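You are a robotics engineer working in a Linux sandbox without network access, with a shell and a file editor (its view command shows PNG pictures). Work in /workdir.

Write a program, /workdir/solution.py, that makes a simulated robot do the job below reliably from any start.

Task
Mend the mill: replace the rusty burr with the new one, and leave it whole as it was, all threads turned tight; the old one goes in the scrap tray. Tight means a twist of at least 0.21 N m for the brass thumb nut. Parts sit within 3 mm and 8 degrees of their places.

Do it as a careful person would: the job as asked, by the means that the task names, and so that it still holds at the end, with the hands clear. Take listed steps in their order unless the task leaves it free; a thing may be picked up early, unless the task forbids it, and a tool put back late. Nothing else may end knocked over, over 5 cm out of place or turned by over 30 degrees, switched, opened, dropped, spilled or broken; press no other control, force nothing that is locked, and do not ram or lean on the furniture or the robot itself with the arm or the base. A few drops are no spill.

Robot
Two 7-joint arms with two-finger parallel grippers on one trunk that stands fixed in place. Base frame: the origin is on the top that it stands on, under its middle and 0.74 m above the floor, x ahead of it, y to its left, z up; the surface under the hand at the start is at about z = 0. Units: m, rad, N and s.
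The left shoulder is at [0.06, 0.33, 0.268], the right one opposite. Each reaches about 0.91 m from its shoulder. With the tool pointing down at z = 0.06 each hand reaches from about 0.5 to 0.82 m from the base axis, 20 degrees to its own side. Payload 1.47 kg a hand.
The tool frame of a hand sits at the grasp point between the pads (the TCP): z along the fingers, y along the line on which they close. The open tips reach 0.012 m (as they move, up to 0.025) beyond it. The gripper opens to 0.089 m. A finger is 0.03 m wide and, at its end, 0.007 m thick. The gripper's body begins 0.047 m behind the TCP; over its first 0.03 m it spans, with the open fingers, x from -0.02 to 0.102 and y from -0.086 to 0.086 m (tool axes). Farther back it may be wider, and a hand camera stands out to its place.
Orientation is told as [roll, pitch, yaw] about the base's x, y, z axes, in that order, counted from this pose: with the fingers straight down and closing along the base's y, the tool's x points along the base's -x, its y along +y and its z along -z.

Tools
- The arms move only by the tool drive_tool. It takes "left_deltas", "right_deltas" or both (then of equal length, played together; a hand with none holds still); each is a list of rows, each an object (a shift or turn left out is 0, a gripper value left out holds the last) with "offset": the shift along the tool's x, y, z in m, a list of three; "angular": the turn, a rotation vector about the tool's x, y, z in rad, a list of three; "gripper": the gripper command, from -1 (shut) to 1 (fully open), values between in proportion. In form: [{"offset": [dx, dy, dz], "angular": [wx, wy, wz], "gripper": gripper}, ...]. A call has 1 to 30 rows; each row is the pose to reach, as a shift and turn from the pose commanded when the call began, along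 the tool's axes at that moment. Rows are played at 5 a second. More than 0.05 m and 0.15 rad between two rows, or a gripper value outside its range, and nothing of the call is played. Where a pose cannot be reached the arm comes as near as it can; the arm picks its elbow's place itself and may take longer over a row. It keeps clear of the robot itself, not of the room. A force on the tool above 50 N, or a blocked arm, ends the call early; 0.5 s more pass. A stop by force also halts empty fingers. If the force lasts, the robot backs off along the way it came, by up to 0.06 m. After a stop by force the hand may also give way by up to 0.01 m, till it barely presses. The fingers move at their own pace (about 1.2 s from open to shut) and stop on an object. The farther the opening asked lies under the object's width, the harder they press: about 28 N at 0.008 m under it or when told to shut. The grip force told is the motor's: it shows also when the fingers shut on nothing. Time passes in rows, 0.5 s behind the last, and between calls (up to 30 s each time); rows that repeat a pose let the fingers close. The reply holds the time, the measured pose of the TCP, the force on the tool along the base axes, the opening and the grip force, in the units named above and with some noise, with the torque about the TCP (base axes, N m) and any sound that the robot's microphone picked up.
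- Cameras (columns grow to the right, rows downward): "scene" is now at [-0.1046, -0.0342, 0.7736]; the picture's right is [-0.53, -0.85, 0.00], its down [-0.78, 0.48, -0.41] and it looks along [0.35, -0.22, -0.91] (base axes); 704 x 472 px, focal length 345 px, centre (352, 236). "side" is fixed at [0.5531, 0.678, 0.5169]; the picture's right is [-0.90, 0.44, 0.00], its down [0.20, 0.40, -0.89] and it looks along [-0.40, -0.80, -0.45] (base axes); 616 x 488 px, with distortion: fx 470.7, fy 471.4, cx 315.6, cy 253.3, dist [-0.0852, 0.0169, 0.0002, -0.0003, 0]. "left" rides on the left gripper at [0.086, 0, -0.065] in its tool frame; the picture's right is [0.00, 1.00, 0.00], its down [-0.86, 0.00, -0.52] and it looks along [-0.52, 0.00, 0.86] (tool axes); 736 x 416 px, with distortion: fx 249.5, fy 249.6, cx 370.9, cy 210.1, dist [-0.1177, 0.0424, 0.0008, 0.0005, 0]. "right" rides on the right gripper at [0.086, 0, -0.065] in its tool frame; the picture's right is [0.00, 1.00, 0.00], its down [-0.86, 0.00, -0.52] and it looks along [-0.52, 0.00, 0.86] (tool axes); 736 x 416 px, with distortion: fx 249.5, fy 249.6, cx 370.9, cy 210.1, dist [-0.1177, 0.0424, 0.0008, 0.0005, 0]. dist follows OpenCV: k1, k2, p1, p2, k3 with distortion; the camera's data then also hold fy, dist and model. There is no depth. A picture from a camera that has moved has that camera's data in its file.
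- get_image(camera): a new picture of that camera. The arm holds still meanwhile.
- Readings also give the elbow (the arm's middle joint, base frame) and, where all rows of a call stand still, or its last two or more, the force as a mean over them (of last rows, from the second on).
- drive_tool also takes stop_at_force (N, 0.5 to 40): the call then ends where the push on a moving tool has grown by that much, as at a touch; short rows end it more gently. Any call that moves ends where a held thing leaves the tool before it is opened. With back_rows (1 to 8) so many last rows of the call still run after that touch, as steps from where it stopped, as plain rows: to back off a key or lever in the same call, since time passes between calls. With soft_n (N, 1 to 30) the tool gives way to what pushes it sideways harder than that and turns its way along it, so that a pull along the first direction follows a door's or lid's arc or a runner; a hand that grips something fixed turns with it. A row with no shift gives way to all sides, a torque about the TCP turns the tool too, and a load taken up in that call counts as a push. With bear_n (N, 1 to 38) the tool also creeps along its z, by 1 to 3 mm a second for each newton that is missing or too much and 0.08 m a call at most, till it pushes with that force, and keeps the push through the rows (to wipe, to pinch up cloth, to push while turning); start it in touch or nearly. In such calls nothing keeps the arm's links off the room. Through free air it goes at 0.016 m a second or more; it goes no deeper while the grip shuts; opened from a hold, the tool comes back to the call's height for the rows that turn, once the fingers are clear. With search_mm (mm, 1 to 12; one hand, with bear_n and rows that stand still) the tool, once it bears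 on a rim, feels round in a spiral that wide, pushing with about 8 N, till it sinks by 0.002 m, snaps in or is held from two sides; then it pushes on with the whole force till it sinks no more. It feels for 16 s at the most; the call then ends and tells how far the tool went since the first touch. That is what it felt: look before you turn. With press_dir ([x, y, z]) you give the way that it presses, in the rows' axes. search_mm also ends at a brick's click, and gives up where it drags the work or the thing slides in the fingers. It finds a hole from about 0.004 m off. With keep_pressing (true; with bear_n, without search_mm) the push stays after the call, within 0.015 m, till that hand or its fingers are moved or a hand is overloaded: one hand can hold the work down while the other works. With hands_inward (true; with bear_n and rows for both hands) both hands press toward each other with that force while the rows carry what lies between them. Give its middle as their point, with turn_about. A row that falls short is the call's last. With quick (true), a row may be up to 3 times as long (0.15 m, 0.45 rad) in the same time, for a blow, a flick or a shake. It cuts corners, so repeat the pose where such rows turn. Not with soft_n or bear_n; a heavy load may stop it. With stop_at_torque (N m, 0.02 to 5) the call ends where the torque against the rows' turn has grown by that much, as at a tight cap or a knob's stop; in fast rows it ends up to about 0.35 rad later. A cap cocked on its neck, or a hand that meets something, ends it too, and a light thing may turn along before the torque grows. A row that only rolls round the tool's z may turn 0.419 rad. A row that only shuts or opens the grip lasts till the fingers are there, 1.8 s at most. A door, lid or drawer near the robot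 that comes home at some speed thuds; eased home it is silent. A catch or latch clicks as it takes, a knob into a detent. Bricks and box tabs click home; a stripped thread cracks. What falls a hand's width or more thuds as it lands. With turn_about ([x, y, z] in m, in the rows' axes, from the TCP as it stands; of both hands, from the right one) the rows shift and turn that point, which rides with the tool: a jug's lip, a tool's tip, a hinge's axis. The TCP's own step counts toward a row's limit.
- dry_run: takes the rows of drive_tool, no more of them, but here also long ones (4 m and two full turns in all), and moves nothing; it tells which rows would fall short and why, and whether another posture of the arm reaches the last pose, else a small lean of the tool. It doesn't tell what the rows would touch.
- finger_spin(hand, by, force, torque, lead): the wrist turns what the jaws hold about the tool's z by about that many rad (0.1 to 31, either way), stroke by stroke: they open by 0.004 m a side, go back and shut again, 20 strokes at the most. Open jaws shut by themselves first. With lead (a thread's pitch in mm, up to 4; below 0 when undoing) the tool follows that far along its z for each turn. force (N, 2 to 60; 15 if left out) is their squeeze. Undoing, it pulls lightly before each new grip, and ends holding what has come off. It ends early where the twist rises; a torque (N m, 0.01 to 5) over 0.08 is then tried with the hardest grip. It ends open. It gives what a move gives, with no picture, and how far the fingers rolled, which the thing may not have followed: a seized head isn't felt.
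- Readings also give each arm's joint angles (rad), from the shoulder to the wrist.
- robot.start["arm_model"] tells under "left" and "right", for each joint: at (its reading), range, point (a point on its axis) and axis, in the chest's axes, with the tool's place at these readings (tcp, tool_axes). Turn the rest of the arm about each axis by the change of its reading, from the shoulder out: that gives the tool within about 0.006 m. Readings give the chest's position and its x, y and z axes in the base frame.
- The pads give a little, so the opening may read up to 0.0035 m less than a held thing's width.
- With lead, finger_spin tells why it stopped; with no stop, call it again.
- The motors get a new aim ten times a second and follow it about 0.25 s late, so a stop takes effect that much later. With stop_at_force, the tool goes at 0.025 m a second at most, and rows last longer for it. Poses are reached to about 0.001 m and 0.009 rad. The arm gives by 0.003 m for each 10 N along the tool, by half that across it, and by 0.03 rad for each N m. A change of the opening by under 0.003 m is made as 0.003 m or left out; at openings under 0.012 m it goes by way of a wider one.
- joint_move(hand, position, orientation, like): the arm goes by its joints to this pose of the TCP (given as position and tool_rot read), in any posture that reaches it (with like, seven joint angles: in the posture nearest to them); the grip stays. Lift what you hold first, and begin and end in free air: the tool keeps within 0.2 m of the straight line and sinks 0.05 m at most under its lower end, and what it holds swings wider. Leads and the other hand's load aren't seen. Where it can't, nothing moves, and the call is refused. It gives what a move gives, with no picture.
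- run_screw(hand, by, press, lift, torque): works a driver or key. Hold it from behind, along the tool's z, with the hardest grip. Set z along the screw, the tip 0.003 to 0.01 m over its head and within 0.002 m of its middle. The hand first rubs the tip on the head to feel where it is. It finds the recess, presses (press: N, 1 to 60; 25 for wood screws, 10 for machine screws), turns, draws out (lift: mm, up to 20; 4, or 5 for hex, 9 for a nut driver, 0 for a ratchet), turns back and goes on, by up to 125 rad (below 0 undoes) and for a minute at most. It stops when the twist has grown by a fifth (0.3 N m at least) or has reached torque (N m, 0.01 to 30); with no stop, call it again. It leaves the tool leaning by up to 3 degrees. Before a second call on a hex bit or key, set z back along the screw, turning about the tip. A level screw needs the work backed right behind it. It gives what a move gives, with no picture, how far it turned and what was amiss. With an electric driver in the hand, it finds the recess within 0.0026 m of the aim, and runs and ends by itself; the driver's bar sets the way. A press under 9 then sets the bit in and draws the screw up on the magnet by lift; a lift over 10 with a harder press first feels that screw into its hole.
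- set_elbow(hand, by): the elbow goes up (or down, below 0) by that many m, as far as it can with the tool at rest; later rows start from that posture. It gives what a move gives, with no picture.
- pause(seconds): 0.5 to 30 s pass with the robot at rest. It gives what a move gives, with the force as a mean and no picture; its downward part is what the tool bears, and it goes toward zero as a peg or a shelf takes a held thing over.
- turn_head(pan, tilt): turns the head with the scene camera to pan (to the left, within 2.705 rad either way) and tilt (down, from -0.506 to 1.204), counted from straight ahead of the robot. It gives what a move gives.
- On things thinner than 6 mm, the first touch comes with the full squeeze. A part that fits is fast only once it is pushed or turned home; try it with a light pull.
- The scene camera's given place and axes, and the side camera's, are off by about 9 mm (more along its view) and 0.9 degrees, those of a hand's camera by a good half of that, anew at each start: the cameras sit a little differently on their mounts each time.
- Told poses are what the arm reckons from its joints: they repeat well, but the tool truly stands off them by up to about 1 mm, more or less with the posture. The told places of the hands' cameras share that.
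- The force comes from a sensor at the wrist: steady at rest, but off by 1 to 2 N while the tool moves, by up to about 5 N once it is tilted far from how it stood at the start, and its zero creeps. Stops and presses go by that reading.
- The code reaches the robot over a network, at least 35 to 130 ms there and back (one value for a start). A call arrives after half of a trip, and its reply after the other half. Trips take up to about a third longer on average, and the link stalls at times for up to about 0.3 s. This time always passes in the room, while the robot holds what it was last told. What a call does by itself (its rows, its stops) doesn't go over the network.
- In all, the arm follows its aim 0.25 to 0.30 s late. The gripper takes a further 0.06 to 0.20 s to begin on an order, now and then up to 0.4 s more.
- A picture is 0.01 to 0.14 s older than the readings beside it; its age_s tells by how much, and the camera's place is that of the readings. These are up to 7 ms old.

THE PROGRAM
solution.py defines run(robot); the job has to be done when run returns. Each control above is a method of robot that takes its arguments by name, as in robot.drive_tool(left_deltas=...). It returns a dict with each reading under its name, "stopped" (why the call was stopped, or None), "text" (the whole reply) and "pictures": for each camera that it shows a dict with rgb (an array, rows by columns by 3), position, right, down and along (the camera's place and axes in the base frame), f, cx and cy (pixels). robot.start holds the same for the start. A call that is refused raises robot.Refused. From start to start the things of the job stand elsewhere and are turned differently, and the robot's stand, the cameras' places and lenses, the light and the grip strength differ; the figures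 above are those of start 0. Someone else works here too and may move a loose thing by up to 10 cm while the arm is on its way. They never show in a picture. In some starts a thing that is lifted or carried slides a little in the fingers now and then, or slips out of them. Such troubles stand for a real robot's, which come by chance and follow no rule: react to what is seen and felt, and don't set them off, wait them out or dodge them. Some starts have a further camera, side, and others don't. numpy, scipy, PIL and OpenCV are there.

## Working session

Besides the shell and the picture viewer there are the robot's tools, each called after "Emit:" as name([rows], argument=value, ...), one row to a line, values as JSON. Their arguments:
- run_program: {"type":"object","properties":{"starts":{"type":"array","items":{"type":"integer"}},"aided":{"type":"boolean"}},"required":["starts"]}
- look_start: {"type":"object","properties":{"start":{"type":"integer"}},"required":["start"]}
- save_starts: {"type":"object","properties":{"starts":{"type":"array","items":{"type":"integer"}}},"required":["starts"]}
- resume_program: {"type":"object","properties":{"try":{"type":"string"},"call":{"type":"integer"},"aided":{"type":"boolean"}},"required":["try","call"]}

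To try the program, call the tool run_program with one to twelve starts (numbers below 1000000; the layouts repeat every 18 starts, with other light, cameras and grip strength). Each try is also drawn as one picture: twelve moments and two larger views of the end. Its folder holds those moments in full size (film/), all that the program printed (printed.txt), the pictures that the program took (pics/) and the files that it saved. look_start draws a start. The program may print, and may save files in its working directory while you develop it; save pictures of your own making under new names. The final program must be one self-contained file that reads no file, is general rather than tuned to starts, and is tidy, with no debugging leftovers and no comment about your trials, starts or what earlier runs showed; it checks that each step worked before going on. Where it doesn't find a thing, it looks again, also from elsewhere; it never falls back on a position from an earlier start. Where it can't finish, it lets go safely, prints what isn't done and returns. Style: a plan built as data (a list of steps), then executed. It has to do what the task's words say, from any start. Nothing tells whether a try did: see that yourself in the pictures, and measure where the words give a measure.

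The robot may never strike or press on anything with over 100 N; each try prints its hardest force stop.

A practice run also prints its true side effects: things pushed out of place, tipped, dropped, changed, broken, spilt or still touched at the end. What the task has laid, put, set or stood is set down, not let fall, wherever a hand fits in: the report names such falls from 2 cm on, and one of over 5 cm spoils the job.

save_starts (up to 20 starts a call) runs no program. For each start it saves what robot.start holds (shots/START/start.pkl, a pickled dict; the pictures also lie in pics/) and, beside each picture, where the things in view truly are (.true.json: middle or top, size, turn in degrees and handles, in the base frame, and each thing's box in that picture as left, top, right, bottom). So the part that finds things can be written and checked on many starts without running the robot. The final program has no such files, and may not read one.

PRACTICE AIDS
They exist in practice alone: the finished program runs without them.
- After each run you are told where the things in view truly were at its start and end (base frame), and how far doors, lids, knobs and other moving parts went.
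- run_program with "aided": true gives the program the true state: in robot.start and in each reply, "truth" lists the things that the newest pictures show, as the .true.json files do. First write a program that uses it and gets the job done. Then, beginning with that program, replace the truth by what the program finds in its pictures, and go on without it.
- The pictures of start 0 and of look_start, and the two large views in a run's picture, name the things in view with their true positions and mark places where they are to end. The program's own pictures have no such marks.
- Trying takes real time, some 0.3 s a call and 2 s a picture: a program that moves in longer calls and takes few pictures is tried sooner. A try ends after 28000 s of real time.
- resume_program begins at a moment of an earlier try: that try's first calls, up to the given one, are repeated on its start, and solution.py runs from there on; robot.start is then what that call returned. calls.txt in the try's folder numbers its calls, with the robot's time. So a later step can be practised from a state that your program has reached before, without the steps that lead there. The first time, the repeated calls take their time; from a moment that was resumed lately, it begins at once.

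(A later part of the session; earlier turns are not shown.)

```bash
cd /workdir; ls; ls dev runs; wc -l src/*; cat dev/mk.sh; cat src/a_geom.py src/b_things.py
```

```text
dev
pics
runs
shots
solution.py
src
start0
v
dev:
D.pkl
cal.pkl
cal.py
cams.pkl
col.py
dims.py
e1.py
e10.py
e11.py
e2.py
e3.py
e4.py
e5.py
e6.py
e7.py
e8.py
e9.py
fitdims.py
fix7.npy
hooks.py
lay.py
lib0.py
lib1.py
mk.sh
mont.py
off.py
pr.sh
t1.py
t10.py
t2.py
t3.py
t4.py
t5.py
t6.py
t7.py
t8.py
t9.py
vis0.py

runs:
002_start0
003_start7
004_start7
005_start7
006_start7
007_start7
008_start7
009_start7
010_start7
011_start11
011_start13
011_start14
011_start4
011_start8
011_start9
012_start0
012_start1
012_start10
012_start12
012_start13
012_start15
012_start16
012_start2
012_start3
012_start5
012_start8
012_start9
013_start0
013_start15
013_start3
013_start9
  218 src/a_geom.py
   86 src/b_things.py
  326 src/c_view.py
  126 src/d_arm.py
  160 src/e_scene.py
  455 src/f_job.py
 1371 total
#!/bin/bash
cd /workdir; cat src/[a-f]_*.py "$@" > solution.py; python3 -m pyflakes solution.py 2>/dev/null | head; python3 -c "import ast;ast.parse(open('solution.py').read())"; wc -l solution.py
import itertools
import math
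from dataclasses import dataclass
from functools import cached_property, lru_cache

import cv2
import numpy as np
from scipy import ndimage, optimize
from scipy.spatial.transform import Rotation

# ------------------------------------------------------------------ poses

UP = np.array([0.0, 0.0, 1.0])
FINGERS_DOWN = np.diag([-1.0, 1.0, -1.0])


def wrap(angle, period=2 * math.pi):
    return (angle + period / 2) % period - period / 2


def unit(v):
    return v / (np.linalg.norm(v, axis=-1, keepdims=True) + 1e-12)


def turn(vector):
    return Rotation.from_rotvec(vector).as_matrix()


def rotvec(matrix):
    return Rotation.from_matrix(matrix).as_rotvec()


def between(a, b):
    """The least turn that takes direction a to direction b."""
    return unit(np.cross(a, b)) * math.acos(np.clip(a @ b, -1, 1))


def bearing(v):
    return math.atan2(v[1], v[0])


def level(angle):
    return np.array([math.cos(angle), math.sin(angle), 0.0])


def gap(a, b):
    """Distance of two points in plan."""
    return math.hypot(a[0] - b[0], a[1] - b[1])


def grid(*axes):
    return np.stack(np.meshgrid(*axes, indexing="ij"), -1).reshape(-1, len(axes))


def ramp(x, zero, one):
    return np.clip((x - zero) / (one - zero), 0, 1)


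class Pose:
    """Place p and axes R of one frame in another."""

    def __init__(self, p=(0, 0, 0), R=None):
        self.p = np.array(p, float)
        self.R = np.eye(3) if R is None else R

    def __matmul__(self, other):
        return Pose(self.to_world(other.p), self.R @ other.R)

    def inverse(self):
        return Pose(-self.R.T @ self.p, self.R.T)

    def to_world(self, points):
        return np.asarray(points) @ self.R.T + self.p

    def to_local(self, points):
        return (np.asarray(points) - self.p) @ self.R

    def shifted(self, by):
        return Pose(self.p + by, self.R)

    def raised(self, by):
        return Pose(self.p + by * UP, self.R)

    def at_height(self, z):
        return self.raised(z - self.p[2])

    def advanced(self, by):
        return Pose(self.p + by * self.R[:, 2], self.R)

    def turned(self, vector, about=None):
        about, R = self.p if about is None else about, turn(vector)
        return Pose(about + R @ (self.p - about), R @ self.R)

    @property
    def yaw(self):
        return bearing(self.R[:, 0])

    @property
    def tilt(self):
        return math.acos(np.clip(self.R[2, 2], -1, 1))


def apart(a, b):
    """The distance and the angle between two poses."""
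    return np.linalg.norm(a.p - b.p), np.linalg.norm(rotvec(a.R.T @ b.R))


def standing(x, y, z=0.0, yaw=0.0):
    return Pose((x, y, z), turn(yaw * UP))


# ------------------------------------------------------------------ shapes

class Solid:
    """A convex body between two level polygons that are alike but for their size."""

    def __init__(self, colour, low, high, smooth=False, crisp=False):
        self.colour, self.smooth, self.crisp = colour, smooth, crisp
        self.corners = np.vstack([low, high])
        sides = unit(np.cross(np.roll(low, -1, 0) - low, high - low))
        self.normals = np.vstack([sides, -UP, UP])
        self.offsets = (self.normals * np.vstack([low, low[0], high[0]])).sum(1)

    def distance(self, points):
        return (points @ self.normals.T - self.offsets).max(-1)

    def crossing(self, points, ways, grown):
        """From where to where each ray runs inside the body."""
        speed = ways @ self.normals.T
        at = (self.offsets + grown - points @ self.normals.T) / np.where(abs(speed) < 1e-9, 1e-9, speed)
        return np.where(speed < 0, at, -1).max(1), np.where(speed >= 0, at, 1).min(1)

    def edges(self, eye):
        """Both ends of each outline or crisp edge, as seen from eye."""
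        n = len(self.corners) // 2
        k, following = np.arange(n), np.roll(np.arange(n), -1)
        faces = self.normals @ eye > self.offsets
        first, second = np.concatenate([k, k + n, k]), np.concatenate([following, following + n, k + n])
        sides = faces[:n]
        shows = np.concatenate([sides != faces[n], (sides != faces[n + 1]) | self.crisp,
                                (sides != np.roll(sides, 1)) | (self.crisp and not self.smooth)])
        return self.corners[np.array([first[shows], second[shows]])]

    def filling(self, step):
        """Points spread through the body."""
        low, high = self.corners.min(0), self.corners.max(0)
        counts = np.maximum(1, np.round((high - low) / step))
        points = grid(*(a + (np.arange(n) + 0.5) / n * (b - a) for a, b, n in zip(low, high, counts)))
        return points[self.distance(points) < -0.001]


def ring(radius, z, count, x=0.0, phase=0.0):
    return np.array([radius * level(2 * math.pi * (k + phase) / count) + (x, 0, z) for k in range(count)])


def cone(colour, z0, z1, r0, r1=None, x=0.0, crisp=False):
    r1 = r1 or r0
    count = 48 if r1 > 0.03 else 24 if max(r0, r1) > 0.008 else 12
    mean = 1 + (math.pi / count) ** 2 / 2
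    return Solid(colour, ring(r0 * mean, z0, count, x), ring(r1 * mean, z1, count, x), True, crisp)


def hexagon(colour, z0, z1, flats):
    return Solid(colour, *(ring(flats / math.sqrt(3), z, 6, phase=0.5) for z in (z0, z1)), crisp=True)


def box(colour, x0, x1, y0, y1, z0, z1):
    return Solid(colour, *(np.array([(x0, y0, z), (x1, y0, z), (x1, y1, z), (x0, y1, z)]) for z in (z0, z1)))


def slab(colour, z0, z1, half_x, half_y):
    return box(colour, -half_x, half_x, -half_y, half_y, z0, z1)


def lattice(solid, step):
    """Points all through a box, its corners included."""
    return grid(*(np.linspace(a, b, 2 + int((b - a) / step)) for a, b in zip(solid.corners[0], solid.corners[6])))


class Shape:
    """Convex solids, less one hollow."""

    def __init__(self, solids, hollow=None):
        self.solids, self.hollow = solids, hollow
        self.corners = np.vstack([s.corners for s in solids])
        self.middle = (self.corners.min(0) + self.corners.max(0)) / 2
        self.radius = np.linalg.norm(self.corners - self.middle, axis=1).max()
        grain = min(self.radius / 4, 0.0045 if self.radius < 0.07 else 0.02)
        self.filling = {}
        for solid in solids:
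            self.filling.setdefault(solid.colour, []).extend(solid.filling(grain))

    def distance(self, points):
        d = np.min([s.distance(points) for s in self.solids], axis=0)
        return np.maximum(d, -self.hollow.distance(points)) if self.hollow else d

    def hides(self, points, eye):
        """Whether the shape lies between each point and eye."""
        ways, skin = unit(eye - points), 0.00015
        free = self.hollow.crossing(points, ways, skin) if self.hollow else (1, -1)
        hidden = np.zeros(len(points), bool)
        for solid in self.solids:
            enter, leave = solid.crossing(points, ways, -skin)
            enter = np.maximum(enter, 0)
            hidden |= (leave > enter) & ((enter < free[0]) | (leave > free[1]))
        return hidden

    def contour(self, eye, step):
        """Points and directions of the edges that show from eye."""
        first, second = np.concatenate([s.edges(eye) for s in self.solids + [self.hollow] if s], axis=1)
        lengths = np.linalg.norm(second - first, axis=1)
        totals = np.cumsum(lengths)
        run = np.arange(step / 2, totals[-1], step)
        k = np.searchsorted(totals, run)
        tangents = unit(second - first)[k]
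        points = second[k] - (totals[k] - run)[:, None] * tangents
        keep = (abs(self.distance(points)) < 0.0002) & ~self.hides(points, eye)
        return points[keep], tangents[keep]


# ------------------------------------------------------------------ the things of the job

@dataclass(eq=False)
class Grip:
    middle: tuple
    width: float
    bite: float             # how far the fingertips reach past its middle
    across: tuple = None    # the line on which the fingers must close, if it matters


@dataclass(eq=False)
class Thing:
    name: str
    shape: Shape
    mark: tuple             # colour, middle and radius of the patch by which it is spotted
    period: float           # the turn after which it looks the same; 0 if it always does
    grips: tuple = ()
    lying: float = 0.0      # its tilt when it lies on its side

    @property
    def pivot(self):
        return self.grips[0].middle if self.grips else self.shape.middle

    def body(self, pose):
        return [(self.shape, pose)]


def burr(name, colour, mark):
    shape = Shape([cone(colour, 0.0007, 0.027, 0.0211, 0.0115), cone(colour, 0.027, 0.0463, 0.0115, crisp=True),
                   hexagon(colour, 0.0463, 0.0572, 0.0151)], cone(None, 0, 0.0573, 0.0041, crisp=True))
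    return Thing(name, shape, (mark, (0, 0, 0.02), 0.015), math.pi / 3, (Grip((0, 0, 0.040), 0.023, 0.009),), 1.77)


NEW_BURR = burr("new burr", "grey", "steel")
OLD_BURR = burr("rusty burr", "rust", "rust")
NUT = Thing("thumb nut",
            Shape([cone("brass", 0, 0.0049, 0.009), cone("brass", 0.0049, 0.0167, 0.0149, crisp=True)],
                  cone(None, -0.0001, 0.0168, 0.004, crisp=True)),
            ("brass", (0, 0, 0.01), 0.012), 0, (Grip((0, 0, 0.011), 0.030, 0.009),), math.pi / 2)
KNOB = 0.0798
CRANK = Thing("crank",
              Shape([cone("black", 0, 0.014, 0.0158, crisp=True),
                     box("black", 0.012, 0.085, -0.0069, 0.0069, 0.0015, 0.0045),
                     cone("wood", 0.0045, 0.0244, 0.0052, 0.0118, KNOB), cone("wood", 0.0244, 0.0356, 0.0118, x=KNOB),
                     cone("wood", 0.0356, 0.0406, 0.0118, 0.0073, KNOB)], hexagon(None, -0.0001, 0.0141, 0.0156)),
              ("wood", (KNOB, 0, 0.028), 0.011), 2 * math.pi,
              (Grip((0, 0, 0.007), 0.033, 0.005, (0, 1, 0)), Grip((KNOB, 0, 0.028), 0.023, 0.011, (1, 0, 0))),
              math.pi / 2)
SPINDLE_TOP = 0.165
MILL = Thing("mill",
             Shape([slab("dark", 0.0017, 0.0108, 0.0652, 0.0652), slab("dark", 0.0108, 0.0815, 0.052, 0.052),
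                    slab("dark", 0.0815, 0.0847, 0.0625, 0.0625), cone("dark", 0.0847, 0.122, 0.025, 0.0548),
                    cone("dark", 0.122, 0.1242, 0.0548)], cone(None, 0.1, 0.1243, 0.023, 0.0497, crisp=True)),
             ("dark", (0, 0, 0.065), 0.06), math.pi / 2)
SPINDLE = Shape([cone("dark", 0.094, SPINDLE_TOP, 0.004)])
TRAY = Thing("scrap tray",
             Shape([slab("red", 0, 0.025, 0.059, 0.049)], slab(None, 0.004, 0.0251, 0.056, 0.046)),
             ("red", (0, 0, 0.012), 0.045), math.pi)
TRAY_FLOOR = 0.004
SEAT = {OLD_BURR: 0.094, NEW_BURR: 0.094, CRANK: 0.140, NUT: 0.154}    # heights of the parts' feet on the mill
PITCH = 0.00125


def tip_reach(opening):
    return float(np.interp(opening, (0, 0.02, 0.04, 0.06, 0.089), (0.0244, 0.0254, 0.0242, 0.0212, 0.0124)))


def finger_boxes(opening):
    """The fingers and their links in the tool frame."""
    tip, inner = tip_reach(opening), opening / 2
    pieces = ((0, 0.007, 0, 0.018), (0, 0.010, 0.018, 0.042), (0, 0.018, 0.040, 0.055), (-0.01, 0.042, 0.055, 0.085))
    return [box(None, -0.016, 0.016, *sorted((side * (inner + a), side * (inner + b))), tip - far, tip - near)
            for a, b, near, far in pieces for side in (-1, 1)]


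WRIST = np.vstack([lattice(solid, 0.02) for solid in (box(None, -0.02, 0.104, -0.045, 0.045, -0.11, -0.047),
                                                      box(None, -0.04, 0.04, -0.065, 0.065, -0.15, -0.077),
                                                      box(None, -0.055, 0.055, -0.055, 0.055, -0.29, -0.15))])


@lru_cache
def finger_points(opening):
    boxes = finger_boxes(opening)
    return np.vstack([lattice(solid, 0.006 if k < 4 else 0.012) for k, solid in enumerate(boxes)])
```

```bash
cd /workdir; cat src/c_view.py
```

```text
# ------------------------------------------------------------------ pictures

class Camera:
    """What is learnt about the hand camera: its place on the tool and how it renders the table."""

    def __init__(self):
        self.mount = None
        self.table = None


class View:
    """One picture of the hand camera, with the tool's pose and opening at that moment."""

    def __init__(self, camera, picture, tool, opening):
        self.camera, self.tool, self.opening = camera, tool, opening
        self.rgb = cv2.GaussianBlur(picture["rgb"].astype(np.float32), (0, 0), 0.6)
        self.focal = np.array([picture["f"], picture.get("fy", picture["f"])])
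        self.centre = np.array([picture["cx"], picture["cy"]])
        self.dist = picture.get("dist", (0, 0, 0, 0, 0))
        if camera.mount is None:
            axes = np.column_stack([picture["right"], picture["down"], picture["along"]])
            camera.mount = tool.inverse() @ Pose(picture["position"], turn(rotvec(axes)))
            ahead = grid(np.linspace(-0.2, 0.1, 30), np.linspace(-0.25, 0.25, 50), [0]) + tool.at_height(0).p
            camera.table = np.percentile(self.read(self.rgb, self.project(ahead)), 65, axis=0)

    @property
    def eye(self):
        return self.tool @ self.camera.mount

    def project(self, points, mount=None):
        q = (self.tool @ (mount or self.camera.mount)).to_local(points)
        x, y = (q[..., i] / np.maximum(q[..., 2], 1e-3) for i in (0, 1))
        k1, k2, p1, p2, k3 = self.dist
        r2 = np.minimum(x * x + y * y, 9.0)
        gain = 1 + r2 * (k1 + r2 * (k2 + r2 * k3))
        return np.stack([x * gain + 2 * p1 * x * y + p2 * (r2 + 2 * x * x),
                         y * gain + 2 * p2 * x * y + p1 * (r2 + 2 * y * y)], -1) * self.focal + self.centre

    @staticmethod
    def read(image, pixels):
        columns, rows = (np.clip(pixels[..., i] + 0.5, 0, image.shape[1 - i] - 1).astype(int) for i in (0, 1))
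        return image[rows, columns]

    def clear(self):
        """1 where the picture shows the room, 0 where the hand covers it and along its border."""
        mask = np.zeros(self.rgb.shape[:2], np.uint8)
        mask[4:round(0.87 * len(mask)), 4:-4] = 1
        for solid in finger_boxes(self.opening):
            pixels = self.project(self.tool.to_world(solid.corners)).clip(-5000, 5000)
            cv2.fillConvexPoly(mask, cv2.convexHull(pixels.round().astype(np.int32)), 0)
        return cv2.erode(mask, np.ones((5, 5))).astype(np.float32)

    @cached_property
    def colours(self):
        """How well each pixel fits each colour, judged against the table's."""
        logs = np.log((self.rgb + 6) / (self.camera.table + 6)).astype(np.float32)
        light, red, blue = logs[..., 1], logs[..., 0] - logs[..., 1], logs[..., 2] - logs[..., 1]
        coarse = ndimage.percentile_filter(light[::8, ::8], 65, size=11)
        shade = light - cv2.resize(cv2.blur(coarse, (5, 5)), light.shape[::-1])
        neutral = ramp(abs(red + 0.02), 0.12, 0.07) * ramp(blue, -0.14, -0.07)
        steel = neutral * ramp(light, -1.2, -0.85) * np.maximum(ramp(shade, -0.08, -0.25), ramp(blue, 0.04, 0.1))
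        return {
            "table": ramp(abs(red), 0.08, 0.04) * ramp(abs(blue), 0.09, 0.05) * ramp(light, -0.75, -0.55),
            "brass": ramp(blue, -0.3, -0.45),
            "wood": ramp(abs(red - 0.18), 0.13, 0.08) * ramp(abs(blue + 0.21), 0.17, 0.1) * ramp(light, -1.2, -0.9),
            "black": ramp(light, -0.6, -0.9) * ramp(red, 0.14, 0.06),
            "dark": ramp(light, -0.6, -0.9) * ramp(red, 0.5, 0.38),
            "red": ramp(red, 0.42, 0.52) * ramp(light, -1.7, -1.3),
            "rust": ramp(red, 0.12, 0.22) * ramp(light, -0.95, -1.25) * ramp(blue, 0.07, 0) * ramp(blue, -0.5, -0.35),
            "steel": steel,
            "grey": np.maximum(steel, 0.6 * neutral),
        }

    @cached_property
    def grain(self):
        """The direction of the edges at each pixel, as cosine and sine of twice their normal's angle."""
        root = cv2.GaussianBlur(np.sqrt(self.rgb), (0, 0), 0.6)
        dy, dx = np.gradient(root, axis=(0, 1))
        xx, yy, xy = (dx * dx).sum(2), (dy * dy).sum(2), (dx * dy).sum(2)
        return cv2.GaussianBlur(np.dstack([xx - yy, 2 * xy]) / (xx + yy + 0.15)[..., None], (0, 0), 1.2)

    def shows(self, points, others):
        """Whether the bodies leave each point in view."""
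        shown = np.ones(len(points), bool)
        for shape, pose in others:
            shown &= ~shape.hides(pose.to_local(points), pose.to_local(self.eye.p))
        return shown

    def patch(self, colour, point, radius):
        """The middle of the patch of this colour that lies next to where the point shows."""
        rows, columns = np.nonzero(self.colours[colour] * self.clear() > 0.5)
        pixels, middle = np.column_stack([columns, rows]), self.project(point)
        size = self.focal[0] * radius / np.linalg.norm(point - self.eye.p)
        for widening in (2.5, 2, 1.5, 1.2, 1.2):
            near = np.linalg.norm(pixels - middle, axis=1) < widening * size
            if near.sum() < 0.2 * size ** 2:
                return None
            middle = pixels[near].mean(0)
        return middle

    def outline(self, shape, pose, others=()):
        """The contour points of a shape that the others leave in view, their pixels and normals."""
        eye = self.eye.p
        step = np.linalg.norm(eye - pose.to_world(shape.middle)) / self.focal[0] * max(2.5, 50 * shape.radius)
        points, tangents = shape.contour(pose.to_local(eye), step)
        points, tangents = pose.to_world(points), tangents @ pose.R.T
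        shown = self.shows(points, others)
        points, tangents = points[shown], tangents[shown]
        pixels = self.project(points)
        return points, pixels, unit(self.project(points + 1e-4 * tangents) - pixels)[:, ::-1] * (1, -1)

    def nearest_edges(self, pixels, normals, reach):
        """How far along each normal the best edge lies, and how sure it is."""
        s = np.arange(-reach - 1, reach + 1.01, 0.25)
        line = pixels[:, None] + s[:, None] * normals[:, None]
        beside = (normals[:, ::-1] * (1, -1))[:, None]
        profile = sum(cv2.remap(self.rgb, (line + k * beside).astype(np.float32), None, cv2.INTER_LINEAR,
                                borderMode=cv2.BORDER_REPLICATE) for k in (-1, 0, 1)) / 3
        slope, s = np.linalg.norm(profile[:, 4:] - profile[:, :-4], axis=2), s[2:-2]
        before, here, after = slope[:, :-2], slope[:, 1:-1], slope[:, 2:]
        peaks = np.where((here > before) & (here >= after), here, 0)
        best = np.argmax(np.sqrt(peaks) / (1 + (s[1:-1] / reach) ** 2), axis=1)
        before, here, after, peak = (a[np.arange(len(best)), best] for a in (before, here, after, peaks))
        vertex = np.clip((before - after) / (2 * (before - 2 * here + after) - 1e-6), -0.5, 0.5)
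        return s[best + 1] + 0.25 * vertex, ramp(peak, 3, 15)


# ------------------------------------------------------------------ finding things in pictures

ON_TABLE = np.array([0.01, 0.01, 0, 0, 0, 0.3])                 # how far a fit may shift and turn a thing
ANYHOW = np.array([0.01, 0.01, 0.01, 0.3, 0.3, 0.3])
IN_HAND = np.array([0.008, 0.0005, 0.008, 0.01, 0.1, 0.1])
ON_SPINDLE = np.array([0.001, 0.001, 0.005, 0.03, 0.1, 0.3])
MOUNT_PLAY = np.array([0.005, 0.005, 0.007, 0.008, 0.008, 0.008])


def nudge(x):
    return Pose(x[:3], turn(x[3:6]))


def fit(views, bodies, frame, play, others=(), reaches=(5, 3, 2, 1.5), calibrate=False):
    """Draws a rigid group of (shape, pose) onto the edges in the views, within the play along the frame's axes.

    Returns the first body's new pose and the share of the outline that meets an edge.
    With calibrate, the camera's mount is corrected as well.
    """
    camera, play = views[0].camera, np.concatenate([play, MOUNT_PLAY * calibrate])
    mount, x, free, masks = camera.mount, np.zeros(12), np.flatnonzero(play), [v.clear() for v in views]

    def motion(y):
        return frame @ nudge(y * play) @ frame.inverse()

    for reach in reaches:
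        moved, rows, misses, weights = motion(x), [], [], []
        placed = [(shape, moved @ pose) for shape, pose in bodies]
        trials = [(motion(y) @ moved.inverse(), mount @ nudge((y * play)[6:])) for y in x + 0.01 * np.eye(12)[free]]
        for view, mask in zip(views, masks):
            found = [view.outline(*body, placed[:i] + placed[i + 1:] + list(others)) for i, body in enumerate(placed)]
            points, pixels, normals = (np.vstack(a) for a in zip(*found))
            points, pixels, normals = (a[view.read(mask, pixels) > 0] for a in (points, pixels, normals))
            if len(points):
                miss, weight = view.nearest_edges(pixels, normals, reach)
                rows.append(np.column_stack([((view.project(m.to_world(points), c) - pixels) * normals).sum(1) / 0.01
                                             for m, c in trials]))
                misses.append(miss)
                weights.append(weight)
        if sum(map(len, misses)) < 15:
            return bodies[0][1], 0.0
        slopes, miss, weight, step = np.vstack(rows), np.concatenate(misses), np.concatenate(weights), 0 * x[free]
        for _ in range(4):
            w = weight ** 2 / (1 + ((miss - slopes @ step) * 3 / reach) ** 2)
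            step = np.linalg.solve(slopes.T * w @ slopes + np.eye(len(free)), slopes.T @ (w * miss) - x[free])
        x[free] += step
        camera.mount = mount @ nudge((x * play)[6:])
    return motion(x) @ bodies[0][1], float(np.mean(weight * np.exp(-(miss - slopes @ step) ** 2)))


def centre_on_nut(views, mill):
    """Corrects the mill's place and the camera's mount roughly, by where the brass of the nut shows."""
    camera, nut = views[0].camera, mill.to_world((SEAT[NUT] + 0.011) * UP)
    seen = [(view, pixel) for view in views if (pixel := view.patch("brass", nut, 0.016)) is not None]

    def misses(x):
        mount, point = camera.mount @ nudge(x[:6] * MOUNT_PLAY), nut + 0.02 * np.append(x[6:], 0)
        return np.concatenate([x] + [view.project(point, mount) - pixel for view, pixel in seen])

    x = optimize.least_squares(misses, np.zeros(8), loss="soft_l1").x
    camera.mount = camera.mount @ nudge(x[:6] * MOUNT_PLAY)
    return mill.shifted(0.02 * np.append(x[6:], 0))


def likeness(views, masks, bodies, shifts, others=(), edges=True):
    """For each shift of the bodies, how well the views show their colours and outlines (about 0 to 1)."""
    sums = {}

    def add(key, values, seen):
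        sums[key] = sums.get(key, 0) + np.array([(values * seen).sum(1), seen.sum(1) + 0.1 * seen.shape[1]])

    for view, mask in zip(views, masks):
        middle = bodies[0][1].to_world(bodies[0][0].middle)
        moves = (view.project(middle + shifts) - view.project(middle))[:, None]
        for shape, pose in bodies:
            for colour, points in shape.filling.items():
                points = pose.to_world(points[::1 + len(points) // 60])
                pixels = view.project(points) + moves
                add(colour, view.read(view.colours[colour], pixels), view.read(mask, pixels) * view.shows(points, others))
            if edges:
                _, pixels, normals = view.outline(shape, pose, others)
                doubled = np.column_stack([normals[:, 0] ** 2 - normals[:, 1] ** 2, 2 * normals.prod(1)])
                add("edges", (view.read(view.grain, pixels + moves) * doubled).sum(2), view.read(mask, pixels + moves))
    shares = {key: 1.1 * total / count for key, (total, count) in sums.items()}
    outline = shares.pop("edges", None)
    colour = np.mean(list(shares.values()), axis=0)
    return (colour + outline) / 2 if edges else colour


def table_places(z, step):
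    return grid(np.arange(-0.1, 0.75, step), np.arange(-0.85, 0.5, step), [z])


def sightings(views, thing, places, others, count):
    """Those of the places where the views best show the thing's mark against other colours."""
    colour, _, radius = thing.mark
    total, seen = np.zeros(len(places)), np.zeros(len(places))
    for view in views:
        mask, pixels = view.clear(), view.project(places)
        size = view.focal[0] * radius / np.linalg.norm(places - view.eye.p, axis=1)
        table = cv2.integral(view.colours[colour] * mask)
        sums = [sum(a * b * view.read(table, pixels + np.outer(size * k, (a, b))) for a in (-1, 1) for b in (-1, 1))
                for k in (0.8, 1.8, 2.6)]
        inside, around = sums[0] / (1.6 * size) ** 2, (sums[2] - sums[1]) / (14 * size ** 2)
        shown = view.read(mask, pixels) * view.shows(places, others)
        total += shown * np.sqrt(np.clip(inside - around, 0, 1))
        seen += shown
    score, best = total / (seen + 0.5), []
    while len(best) < count and score.max() > 0.3:
        best.append(places[score.argmax()])
        score[np.linalg.norm(places - best[-1], axis=1) < 0.02 + radius] = 0
    return best


def shortlist(views, bodies, seeds, shifts, count, others=(), edges=True):
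    """The seed poses that are most like the views, each at its best shift."""
    masks = [view.clear() for view in views]
    scores = [likeness(views, masks, bodies(seed), shifts, others, edges) for seed in seeds]
    best = sorted(range(len(seeds)), key=lambda k: -scores[k].max())[:count]
    return [seeds[k].shifted(shifts[scores[k].argmax()]) for k in best]


def best_fit(views, thing, seeds, play, others, axes=None):
    """Fits the thing from each seed; returns the pose that edges and colours bear out best, and how well."""
    masks, found = [view.clear() for view in views], []
    for seed in seeds:
        pose, quality = fit(views, thing.body(seed), Pose(seed.to_world(thing.pivot), axes), play, others)
        colour = likeness(views, masks, thing.body(pose), np.zeros((1, 3)), others, edges=False)[0]
        found.append((pose, quality * math.sqrt(colour)))
    return max(found, key=lambda pair: pair[1])


def track(views, thing, pose, play, others, axes=np.eye(3)):
    """Measures a thing that should be near this pose, within the play along the axes."""
    spin = 0.35 if thing.period == math.pi / 3 else 0.06
    shifts = grid(*(np.arange(-4, 5) * 0.25 * p if p > 0.002 else [0] for p in play[:3])) @ axes.T
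    turns = grid([0], np.array([0, -0.1, 0.1] if play[4] else [0]), np.array([0, -spin, spin] if thing.period else [0]))
    seeds = [pose.turned(axes @ by, pose.to_world(thing.pivot)) for by in turns]
    return best_fit(views, thing, shortlist(views, thing.body, seeds, shifts, 3), play, others, axes)


def attitudes(thing):
    """Turns that cover all the ways in which a thing can stand or lie."""
    if not thing.grips:
        return [turn(spin * UP) for spin in np.arange(0, thing.period, 0.12)]
    return [turn(tilt * level(way)) @ turn(spin * UP)
            for tilt in np.linspace(0, math.pi, 11)
            for way in np.linspace(0, 2 * math.pi, max(1, round(20 * math.sin(tilt))), endpoint=False)
            for spin in (np.arange(0, 2 * math.pi, 0.32) if thing is CRANK else [0])]


def recognise(views, thing, place, others):
    """Measures a thing whose mark was sighted near the place, however it lies."""
    step = max(0.003, thing.shape.radius / 20)
    coarse, fine = (grid(s, s, s if thing.grips else [0]) for s in (np.arange(-1, 2) * 3 * step, np.arange(-4, 5) * step))
    seeds = [Pose(place - R @ thing.mark[1], R) for R in attitudes(thing)]
    seeds = shortlist(views, thing.body, seeds, coarse, 150, edges=False)
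    seeds = shortlist(views, thing.body, seeds, fine, 8)
    return best_fit(views, thing, seeds, ANYHOW if thing.grips else ON_TABLE, others)


def whole_mill(pose):
    return MILL.body(pose) + CRANK.body(pose.raised(SEAT[CRANK])) + NUT.body(pose.raised(SEAT[NUT]))


def spot_mill(views):
    """The rough pose of the mill with its crank and nut on, or None."""
    places = sightings(views, MILL, table_places(MILL.mark[1][2], 0.008), (), 3)
    seeds = [standing(x, y, 0, yaw) for x, y, _ in places for yaw in np.arange(0, 2 * math.pi, 0.15)]
    steps = np.arange(-8, 9) * 0.005
    return next(iter(shortlist(views, whole_mill, seeds, grid(steps, steps, [0]), 1, edges=False)), None)


class Table:
    """How much bare table there is round each point, leaving aside the things of the job."""
    STEP = 0.01
    AXES = np.arange(-0.2, 0.9, STEP), np.arange(-0.9, 0.7, STEP)

    def __init__(self, views, bodies):
        cells = grid(*self.AXES, [0])
        votes, seen = np.zeros(len(cells)), np.full(len(cells), 0.1)
        for view in views:
            pixels = view.project(cells)
            shown = view.read(view.clear(), pixels) * view.shows(cells, bodies)
            votes += shown * view.read(cv2.blur(view.colours["table"], (3, 3)), pixels)
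            seen += shown
        bare = votes / seen
        for shape, pose in bodies:
            bare[shape.distance(pose.to_local(cells)) < 0.03] = 1
        bare = ndimage.median_filter(bare.reshape([len(axis) for axis in self.AXES]), 3) > 0.6
        bare = ndimage.binary_opening(bare, iterations=3)
        self.rooms = (ndimage.distance_transform_edt(bare) - ndimage.distance_transform_edt(~bare)) * self.STEP

    def room(self, points):
        """The distance to the nearest other thing or edge; negative within them."""
        index = [(np.asarray(points)[..., i] - axis[0]) / self.STEP for i, axis in enumerate(self.AXES)]
        return ndimage.map_coordinates(self.rooms, np.reshape(index, (2, -1)), order=1, mode="nearest")
```

```bash
cd /workdir; cat src/d_arm.py src/e_scene.py
```

```text
# ------------------------------------------------------------------ moving an arm

SHOULDERS = {"left": np.array([0.06, 0.33, 0.0]), "right": np.array([0.06, -0.33, 0.0])}
SHOULDER = SHOULDERS["right"]


class Setback(Exception):
    """Something did not go as planned; the step can be taken up again."""


def to_polar(tool, shoulder=SHOULDER):
    """Radius, azimuth, height, twist and lean of a tool; at twist 0 its camera is on the side away from the shoulder."""
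    azimuth, lean = bearing(tool.p - shoulder), between(-UP, tool.R[:, 2])
    twist = wrap(bearing(turn(-lean) @ tool.R[:, 0]) - azimuth)
    return np.array([gap(tool.p, shoulder), azimuth, tool.p[2], twist, *(turn(-azimuth * UP) @ lean)[:2]])


def from_polar(radius, azimuth, z, twist, lean_x=0.0, lean_y=0.0, shoulder=SHOULDER):
    R = turn(azimuth * UP) @ turn([lean_x, lean_y, 0]) @ turn((twist + math.pi) * UP) @ FINGERS_DOWN
    return Pose(shoulder + radius * level(azimuth) + z * UP, R)


def plumb(x, y, z, twist):
    return from_polar(gap((x, y), SHOULDER), bearing(np.array([x, y]) - SHOULDER[:2]), z, twist)


def straight(start, goal, step=0.04, angle_step=0.14):
    distance, angle = apart(start, goal)
    count, by = max(1, math.ceil(distance / step), math.ceil(angle / angle_step)), rotvec(start.R.T @ goal.R)
    return [Pose(start.p + (goal.p - start.p) * k / count, start.R @ turn(by * k / count)) for k in range(1, count + 1)]


class Arm:
    def __init__(self, robot, hand):
        self.robot, self.hand, self.shoulder = robot, hand, SHOULDERS[hand]
        self.hold = None        # the width of what it carries
        self.note(robot.start)
        self.aim = self.tool

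    def note(self, reply):
        R = Rotation.from_euler("xyz", reply[self.hand + "_tool_rot"]).as_matrix() @ FINGERS_DOWN
        self.tool = Pose(reply[self.hand + "_position"], R)
        self.opening = reply[self.hand + "_width"]
        wrist = reply[self.hand + "_joint angles"][6] * (1 if self.hand == "left" else -1)
        self.twist = wrist + wrap(to_polar(self.tool, self.shoulder)[3] - wrist)

    def rows(self, poses):
        steps = [self.aim.inverse() @ pose for pose in poses]
        return [{"offset": step.p.tolist(), "angular": rotvec(step.R).tolist()} for step in steps]

    def drive(self, rows, **options):
        """Plays rows; tells whether one of the stops among the options ended them."""
        goal = self.aim @ Pose(rows[-1].get("offset", (0, 0, 0)), turn(rows[-1].get("angular", (0, 0, 0))))
        reply = self.robot.drive_tool(**{self.hand + "_deltas": rows}, **options)
        self.note(reply)
        stopped, (distance, angle) = reply["stopped"], apart(self.tool, goal)
        self.aim = self.tool if stopped or distance > 0.001 or angle > 0.012 else goal
        if self.hold and (abs(self.opening - self.hold) > 0.003 or "left the tool" in (stopped or "")):
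            raise Setback("the part slipped in the fingers")
        if not options and (stopped or distance > 0.005 or angle > 0.06):
            raise Setback(stopped or "the hand fell short of its aim")
        return bool(stopped)

    def follow(self, poses, **options):
        """Goes through the poses, in calls of at most 30 rows and less than half a turn."""
        while poses:
            count = 1
            while count < min(30, len(poses)) and apart(self.aim, poses[count])[1] < 2.9:
                count += 1
            if self.drive(self.rows(poses[:count]), **options):
                return True
            poses = poses[count:]
        return False

    def line(self, goal):
        self.follow(straight(self.aim, goal))

    def touch(self, goal, force, step=0.003):
        """Moves gently toward the goal; tells whether it met something."""
        return self.follow(straight(self.aim, goal, step), stop_at_force=force)

    def arc(self, goal, height):
        """Poses round the shoulder, at least this high, from above the hand to above the goal."""
        start, end = to_polar(self.aim, self.shoulder), to_polar(goal, self.shoulder)
        start[3] = self.twist + wrap(start[3] - self.twist)
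        start[2], end[2] = max(start[2], height), max(end[2], height)
        by = end - start
        length = math.hypot(by[0], by[2], by[1] * max(start[0], end[0]))
        angle = abs(by[1] + by[3]) + math.hypot(*by[4:]) + abs(by[1]) * max(math.hypot(*start[4:]), math.hypot(*end[4:]))
        count = max(1, math.ceil(length / 0.04), math.ceil(angle / 0.13))
        return [from_polar(*(start + by * k / count), self.shoulder) for k in range(count + 1)]

    def travel(self, arc, goal):
        """Rises to the arc, follows it and sinks to the goal."""
        if arc[0].p[2] > self.aim.p[2] + 0.002:
            self.line(arc[0])
        self.follow(arc[1:])
        if arc[-1].p[2] > goal.p[2] + 0.0005:
            self.line(goal)

    def reaches(self, poses):
        poses = poses[::-1][::math.ceil(len(poses) / 30)][::-1]
        return "every row is in reach" in self.robot.dry_run(**{self.hand + "_deltas": self.rows(poses)})["text"]

    def straighten(self, goal):
        """Goes by the joints to a plumb pose, with the elbow up and in line."""
        _, azimuth, _, twist, *_ = to_polar(goal)
        orientation = Rotation.from_matrix(goal.R @ FINGERS_DOWN).as_euler("xyz").tolist()
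        self.note(self.robot.joint_move(hand=self.hand, position=goal.p.tolist(), orientation=orientation,
                                        like=[azimuth, -0.4, 0, 2.2, 0, 1.4, -twist]))
        self.aim = self.tool

    def set_jaws(self, opening):
        self.hold = None
        self.drive([{"gripper": min(1.0, opening / 0.089 * 2 - 1)}])

    def roll(self, by, step=0.4, rise=0.0, **options):
        """Turns a plumb tool about itself, anticlockwise as seen from above; tells whether it was stopped."""
        count = max(1, math.ceil(abs(by) / step))
        for done in range(0, count, 30):
            shares = np.arange(1, min(30, count - done) + 1) / count
            if self.drive([{"offset": [0, 0, -rise * k], "angular": [0, 0, -by * k]} for k in shares], **options):
                return True
        return False


# ------------------------------------------------------------------ what is where, and where the hand fits

UPRIGHT = 0.15          # a thing tilted less than this stands
CLEAR_OF_ALL = 0.29     # nothing else on the table is taller
JAW_PLAY = 0.018        # how much wider than a part the jaws open


def clearance(points, bodies):
    """The least distance of the points from the table and the bodies, as far as that is small."""
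    least = points[:, 2].min() - 0.001
    for shape, pose in bodies:
        local = pose.to_local(points)
        near = local[np.linalg.norm(local - shape.middle, axis=1) < shape.radius + 0.04]
        least = min(least, shape.distance(near).min()) if len(near) else least
    return least


def approach(grasp):
    """The poses on the way to a grasp; backwards, they are the way from it."""
    return [grasp.raised(0.04).advanced(-0.08), grasp.raised(0.04), grasp]


def strain(tool):
    """How awkward a tool pose is for the arm."""
    twist, wrist = abs(to_polar(tool)[3]), gap(tool.advanced(-0.25).p, SHOULDER)
    return 0.05 * twist + 2 * max(0, twist - 2.6) + 25 * max(0, 0.21 - wrist, wrist - 0.68)


class Scene:
    """The poses of the things as last seen, and the one that the hand holds."""

    def __init__(self):
        self.where = {}
        self.table = None
        self.held = None        # the thing, and its pose in the tool frame
        self.in_hand = None

    def bodies(self, *but):
        bodies = [(thing.shape, pose) for thing, pose in self.where.items() if thing not in but]
        return bodies + ([(SPINDLE, self.where[MILL])] if MILL in self.where and MILL not in but else [])

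    def move_mill(self, pose):
        """Takes a new pose of the mill, and of the parts that sit on it."""
        old = self.where[MILL]
        pose = pose.turned((wrap(pose.yaw - old.yaw, MILL.period) + old.yaw - pose.yaw) * UP)
        for thing in [thing for thing in self.where if thing is MILL or self.on_spindle(thing)]:
            self.where[thing] = pose @ old.inverse() @ self.where[thing]

    def on_spindle(self, thing):
        pose = self.where[thing]
        return gap(pose.p, self.where[MILL].p) < 0.006 and pose.tilt < 2 * UPRIGHT

    def in_tray(self, thing):
        middle = self.where[thing].to_world(thing.shape.middle)
        return bool((abs(self.where[TRAY].to_local(middle)) < (0.05, 0.04, 0.04)).all())

    def on_table(self, thing):
        """Whether a thing rests on the bare table, out of the way."""
        corners = self.where[thing].to_world(thing.shape.corners)
        return corners[:, 2].min() < 0.003 and clearance(corners + 0.02 * UP, self.bodies(thing)) > 0.008

    def hand(self, tool, opening):
        """Points of the hand and of what it holds."""
        points = [finger_points(round(opening, 3)), WRIST]
        return tool.to_world(np.vstack(points + ([self.in_hand.to_world(self.held.shape.corners)] if self.held else [])))

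    def room(self, points):
        """How far the points keep from things that are not known, such as the leaflet."""
        low = points[points[:, 2] < CLEAR_OF_ALL]
        return 0.1 if not len(low) else self.table.room(low).min() if self.table else 0.0

    def is_clear(self, tool, opening):
        points = self.hand(tool, opening)
        return clearance(points, self.bodies()) > 0.03 and self.room(points) > 0.005

    def crowding(self, tool, opening, others):
        """How close the hand comes to other things at a pose and on the way to it."""
        points = np.vstack([pose.to_world(WRIST) for pose in approach(tool)]
                           + [tool.raised(0.03).to_world(finger_points(opening))])
        return 15 * max(0, 0.02 - clearance(points, others)) + 10 * max(0, 0.03 - self.room(points))

    @staticmethod
    def closings(grip, pose):
        """The lines on which the fingers can close on a grip."""
        axis = UP if pose.tilt < UPRIGHT else pose.R[:, 2]
        if grip.across:
            first, turns = pose.R @ grip.across, (0, math.pi)
        else:
            first, turns = pose.R[:, 0] if pose.tilt < UPRIGHT else np.cross(UP, axis), np.arange(24) * math.pi / 12
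        lines = [turn(angle * axis) @ unit(first - (first @ axis) * axis) for angle in turns]
        return [line for line in lines if abs(line[2]) < 0.4]

    def grasps(self, thing, goal=None):
        """Tool poses and grips by which to take a thing, best first: plumb if it stands, else leaning to right it."""
        pose, others, found = self.where[thing], self.bodies(thing), []
        near = [body for body in self.bodies() if gap(body[1].p, pose.p) < 0.2]
        for grip in thing.grips:
            wide, shut = grip.width + JAW_PLAY, grip.width + 0.002
            fingers = np.vstack([finger_points(wide), finger_points(shut)])
            for line, lean in itertools.product(self.closings(grip, pose), np.arange(-6, 7) * 0.15):
                z = turn(lean * line) @ unit(line * line[2] - UP)
                tool = Pose(pose.to_world(grip.middle), np.column_stack([np.cross(line, z), line, z]))
                tool = tool.advanced(grip.bite - tip_reach(shut))
                cost = strain(tool) + self.grasp_cost(thing, grip, tool, lean, goal)
                found.append((cost, tool, grip, fingers))
        ranked = []
        for cost, tool, grip, fingers in sorted(found, key=lambda entry: entry[0])[:120]:
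            backs = [tool.advanced(-back) for back in np.arange(0, grip.bite, 0.002)]
            costs = [0.1 * k + 300 * max(0, 0.0005 - clearance(back.to_world(fingers), near)) for k, back in enumerate(backs)]
            tool = backs[np.argmin(costs)]
            ranked.append((cost + min(costs) + self.crowding(tool, grip.width + JAW_PLAY, others), tool, grip))
        return [entry[1:] for entry in sorted(ranked, key=lambda entry: entry[0])]

    def grasp_cost(self, thing, grip, tool, lean, goal):
        """What a grasp leaves to be done before the thing can be carried upright to its goal."""
        pose = self.where[thing]
        axis = tool.R.T @ pose.R[:, 2]
        cost = 0.7 * ((grip is thing.grips[0]) == (pose.tilt > 1.0)) + abs(tool.R[2, 1])
        if pose.tilt < UPRIGHT:
            later = strain(goal @ pose.inverse() @ tool) if goal else 0
            return cost + later + (0.8 + abs(lean) if lean else 0)
        slant = math.acos(np.clip(-axis[2], -1, 1))
        return cost + 0.3 * slant + 0.3 * lean ** 2 + 1.5 * max(0, slant - (1.1 if axis[0] > 0 else 0.55))

    def free_spots(self, near):
        """A few places on the table with much room round them, within easy reach."""
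        places = table_places(0.012, 0.02)
        places = places[abs(np.linalg.norm(places - SHOULDER, axis=1) - 0.41) < 0.12]
        room = np.min([self.table.room(places)] + [shape.distance(pose.to_local(places))
                                                   for shape, pose in self.bodies()], axis=0)
        score, spots = np.minimum(room, 0.15) - 0.05 * np.linalg.norm(places - near, axis=1), []
        for _ in range(4):
            spots.append(places[score.argmax()] * (1, 1, 0))
            score[np.linalg.norm(places - spots[-1], axis=1) < 0.08] = -1
        return spots

    def placings(self, spots, opening):
        """Tool poses that set the held thing down on one of the spots, best first: upright if it can be."""
        thing, others, found = self.held, self.bodies(), []
        righting = between(self.in_hand.R[:, 2], -UP)
        slant, wide = np.linalg.norm(righting), round(opening + JAW_PLAY, 3)
        rests = [(0, 0), (0.18, 0.3), (0.36, 0.6)] + [(thing.lying + more, 2 + abs(more)) for more in np.arange(-2, 3) * 0.15]
        for (rest, cost), (rank, spot), twist in itertools.product(rests, enumerate(spots), np.arange(-7, 8) * 0.37):
            if rest > slant + UPRIGHT or abs(slant - rest) > 1.2:
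                continue
            tool = plumb(*spot, twist) @ Pose(R=turn(unit(righting) * (slant - rest)))
            part = tool @ self.in_hand
            tool = tool.shifted((spot - part.to_world(thing.shape.middle)) * (1, 1, 0))
            tool = tool.raised(spot[2] - part.to_world(thing.shape.corners)[:, 2].min())
            fall = max(0, spot[2] + 0.001 - self.hand(tool, opening)[:, 2].min())
            if fall < 0.014:
                outward = level(bearing(spot - SHOULDER))
                cost += 0.1 * rank + 40 * fall + 0.3 * (slant - rest) ** 2 + strain(tool)
                cost += 0.4 * max(0, tool.R[:, 2] @ outward) - 0.3 * part.R[:, 2] @ outward
                found.append((cost + 0.1 * abs(abs(twist) - 1.5) * (thing is CRANK), tool.raised(fall)))
        ranked = [(cost + 3 * self.crowding(tool, wide, others), tool)
                  for cost, tool in sorted(found, key=lambda entry: entry[0])[:150]]
        return [tool for _, tool in sorted(ranked, key=lambda entry: entry[0])]
```

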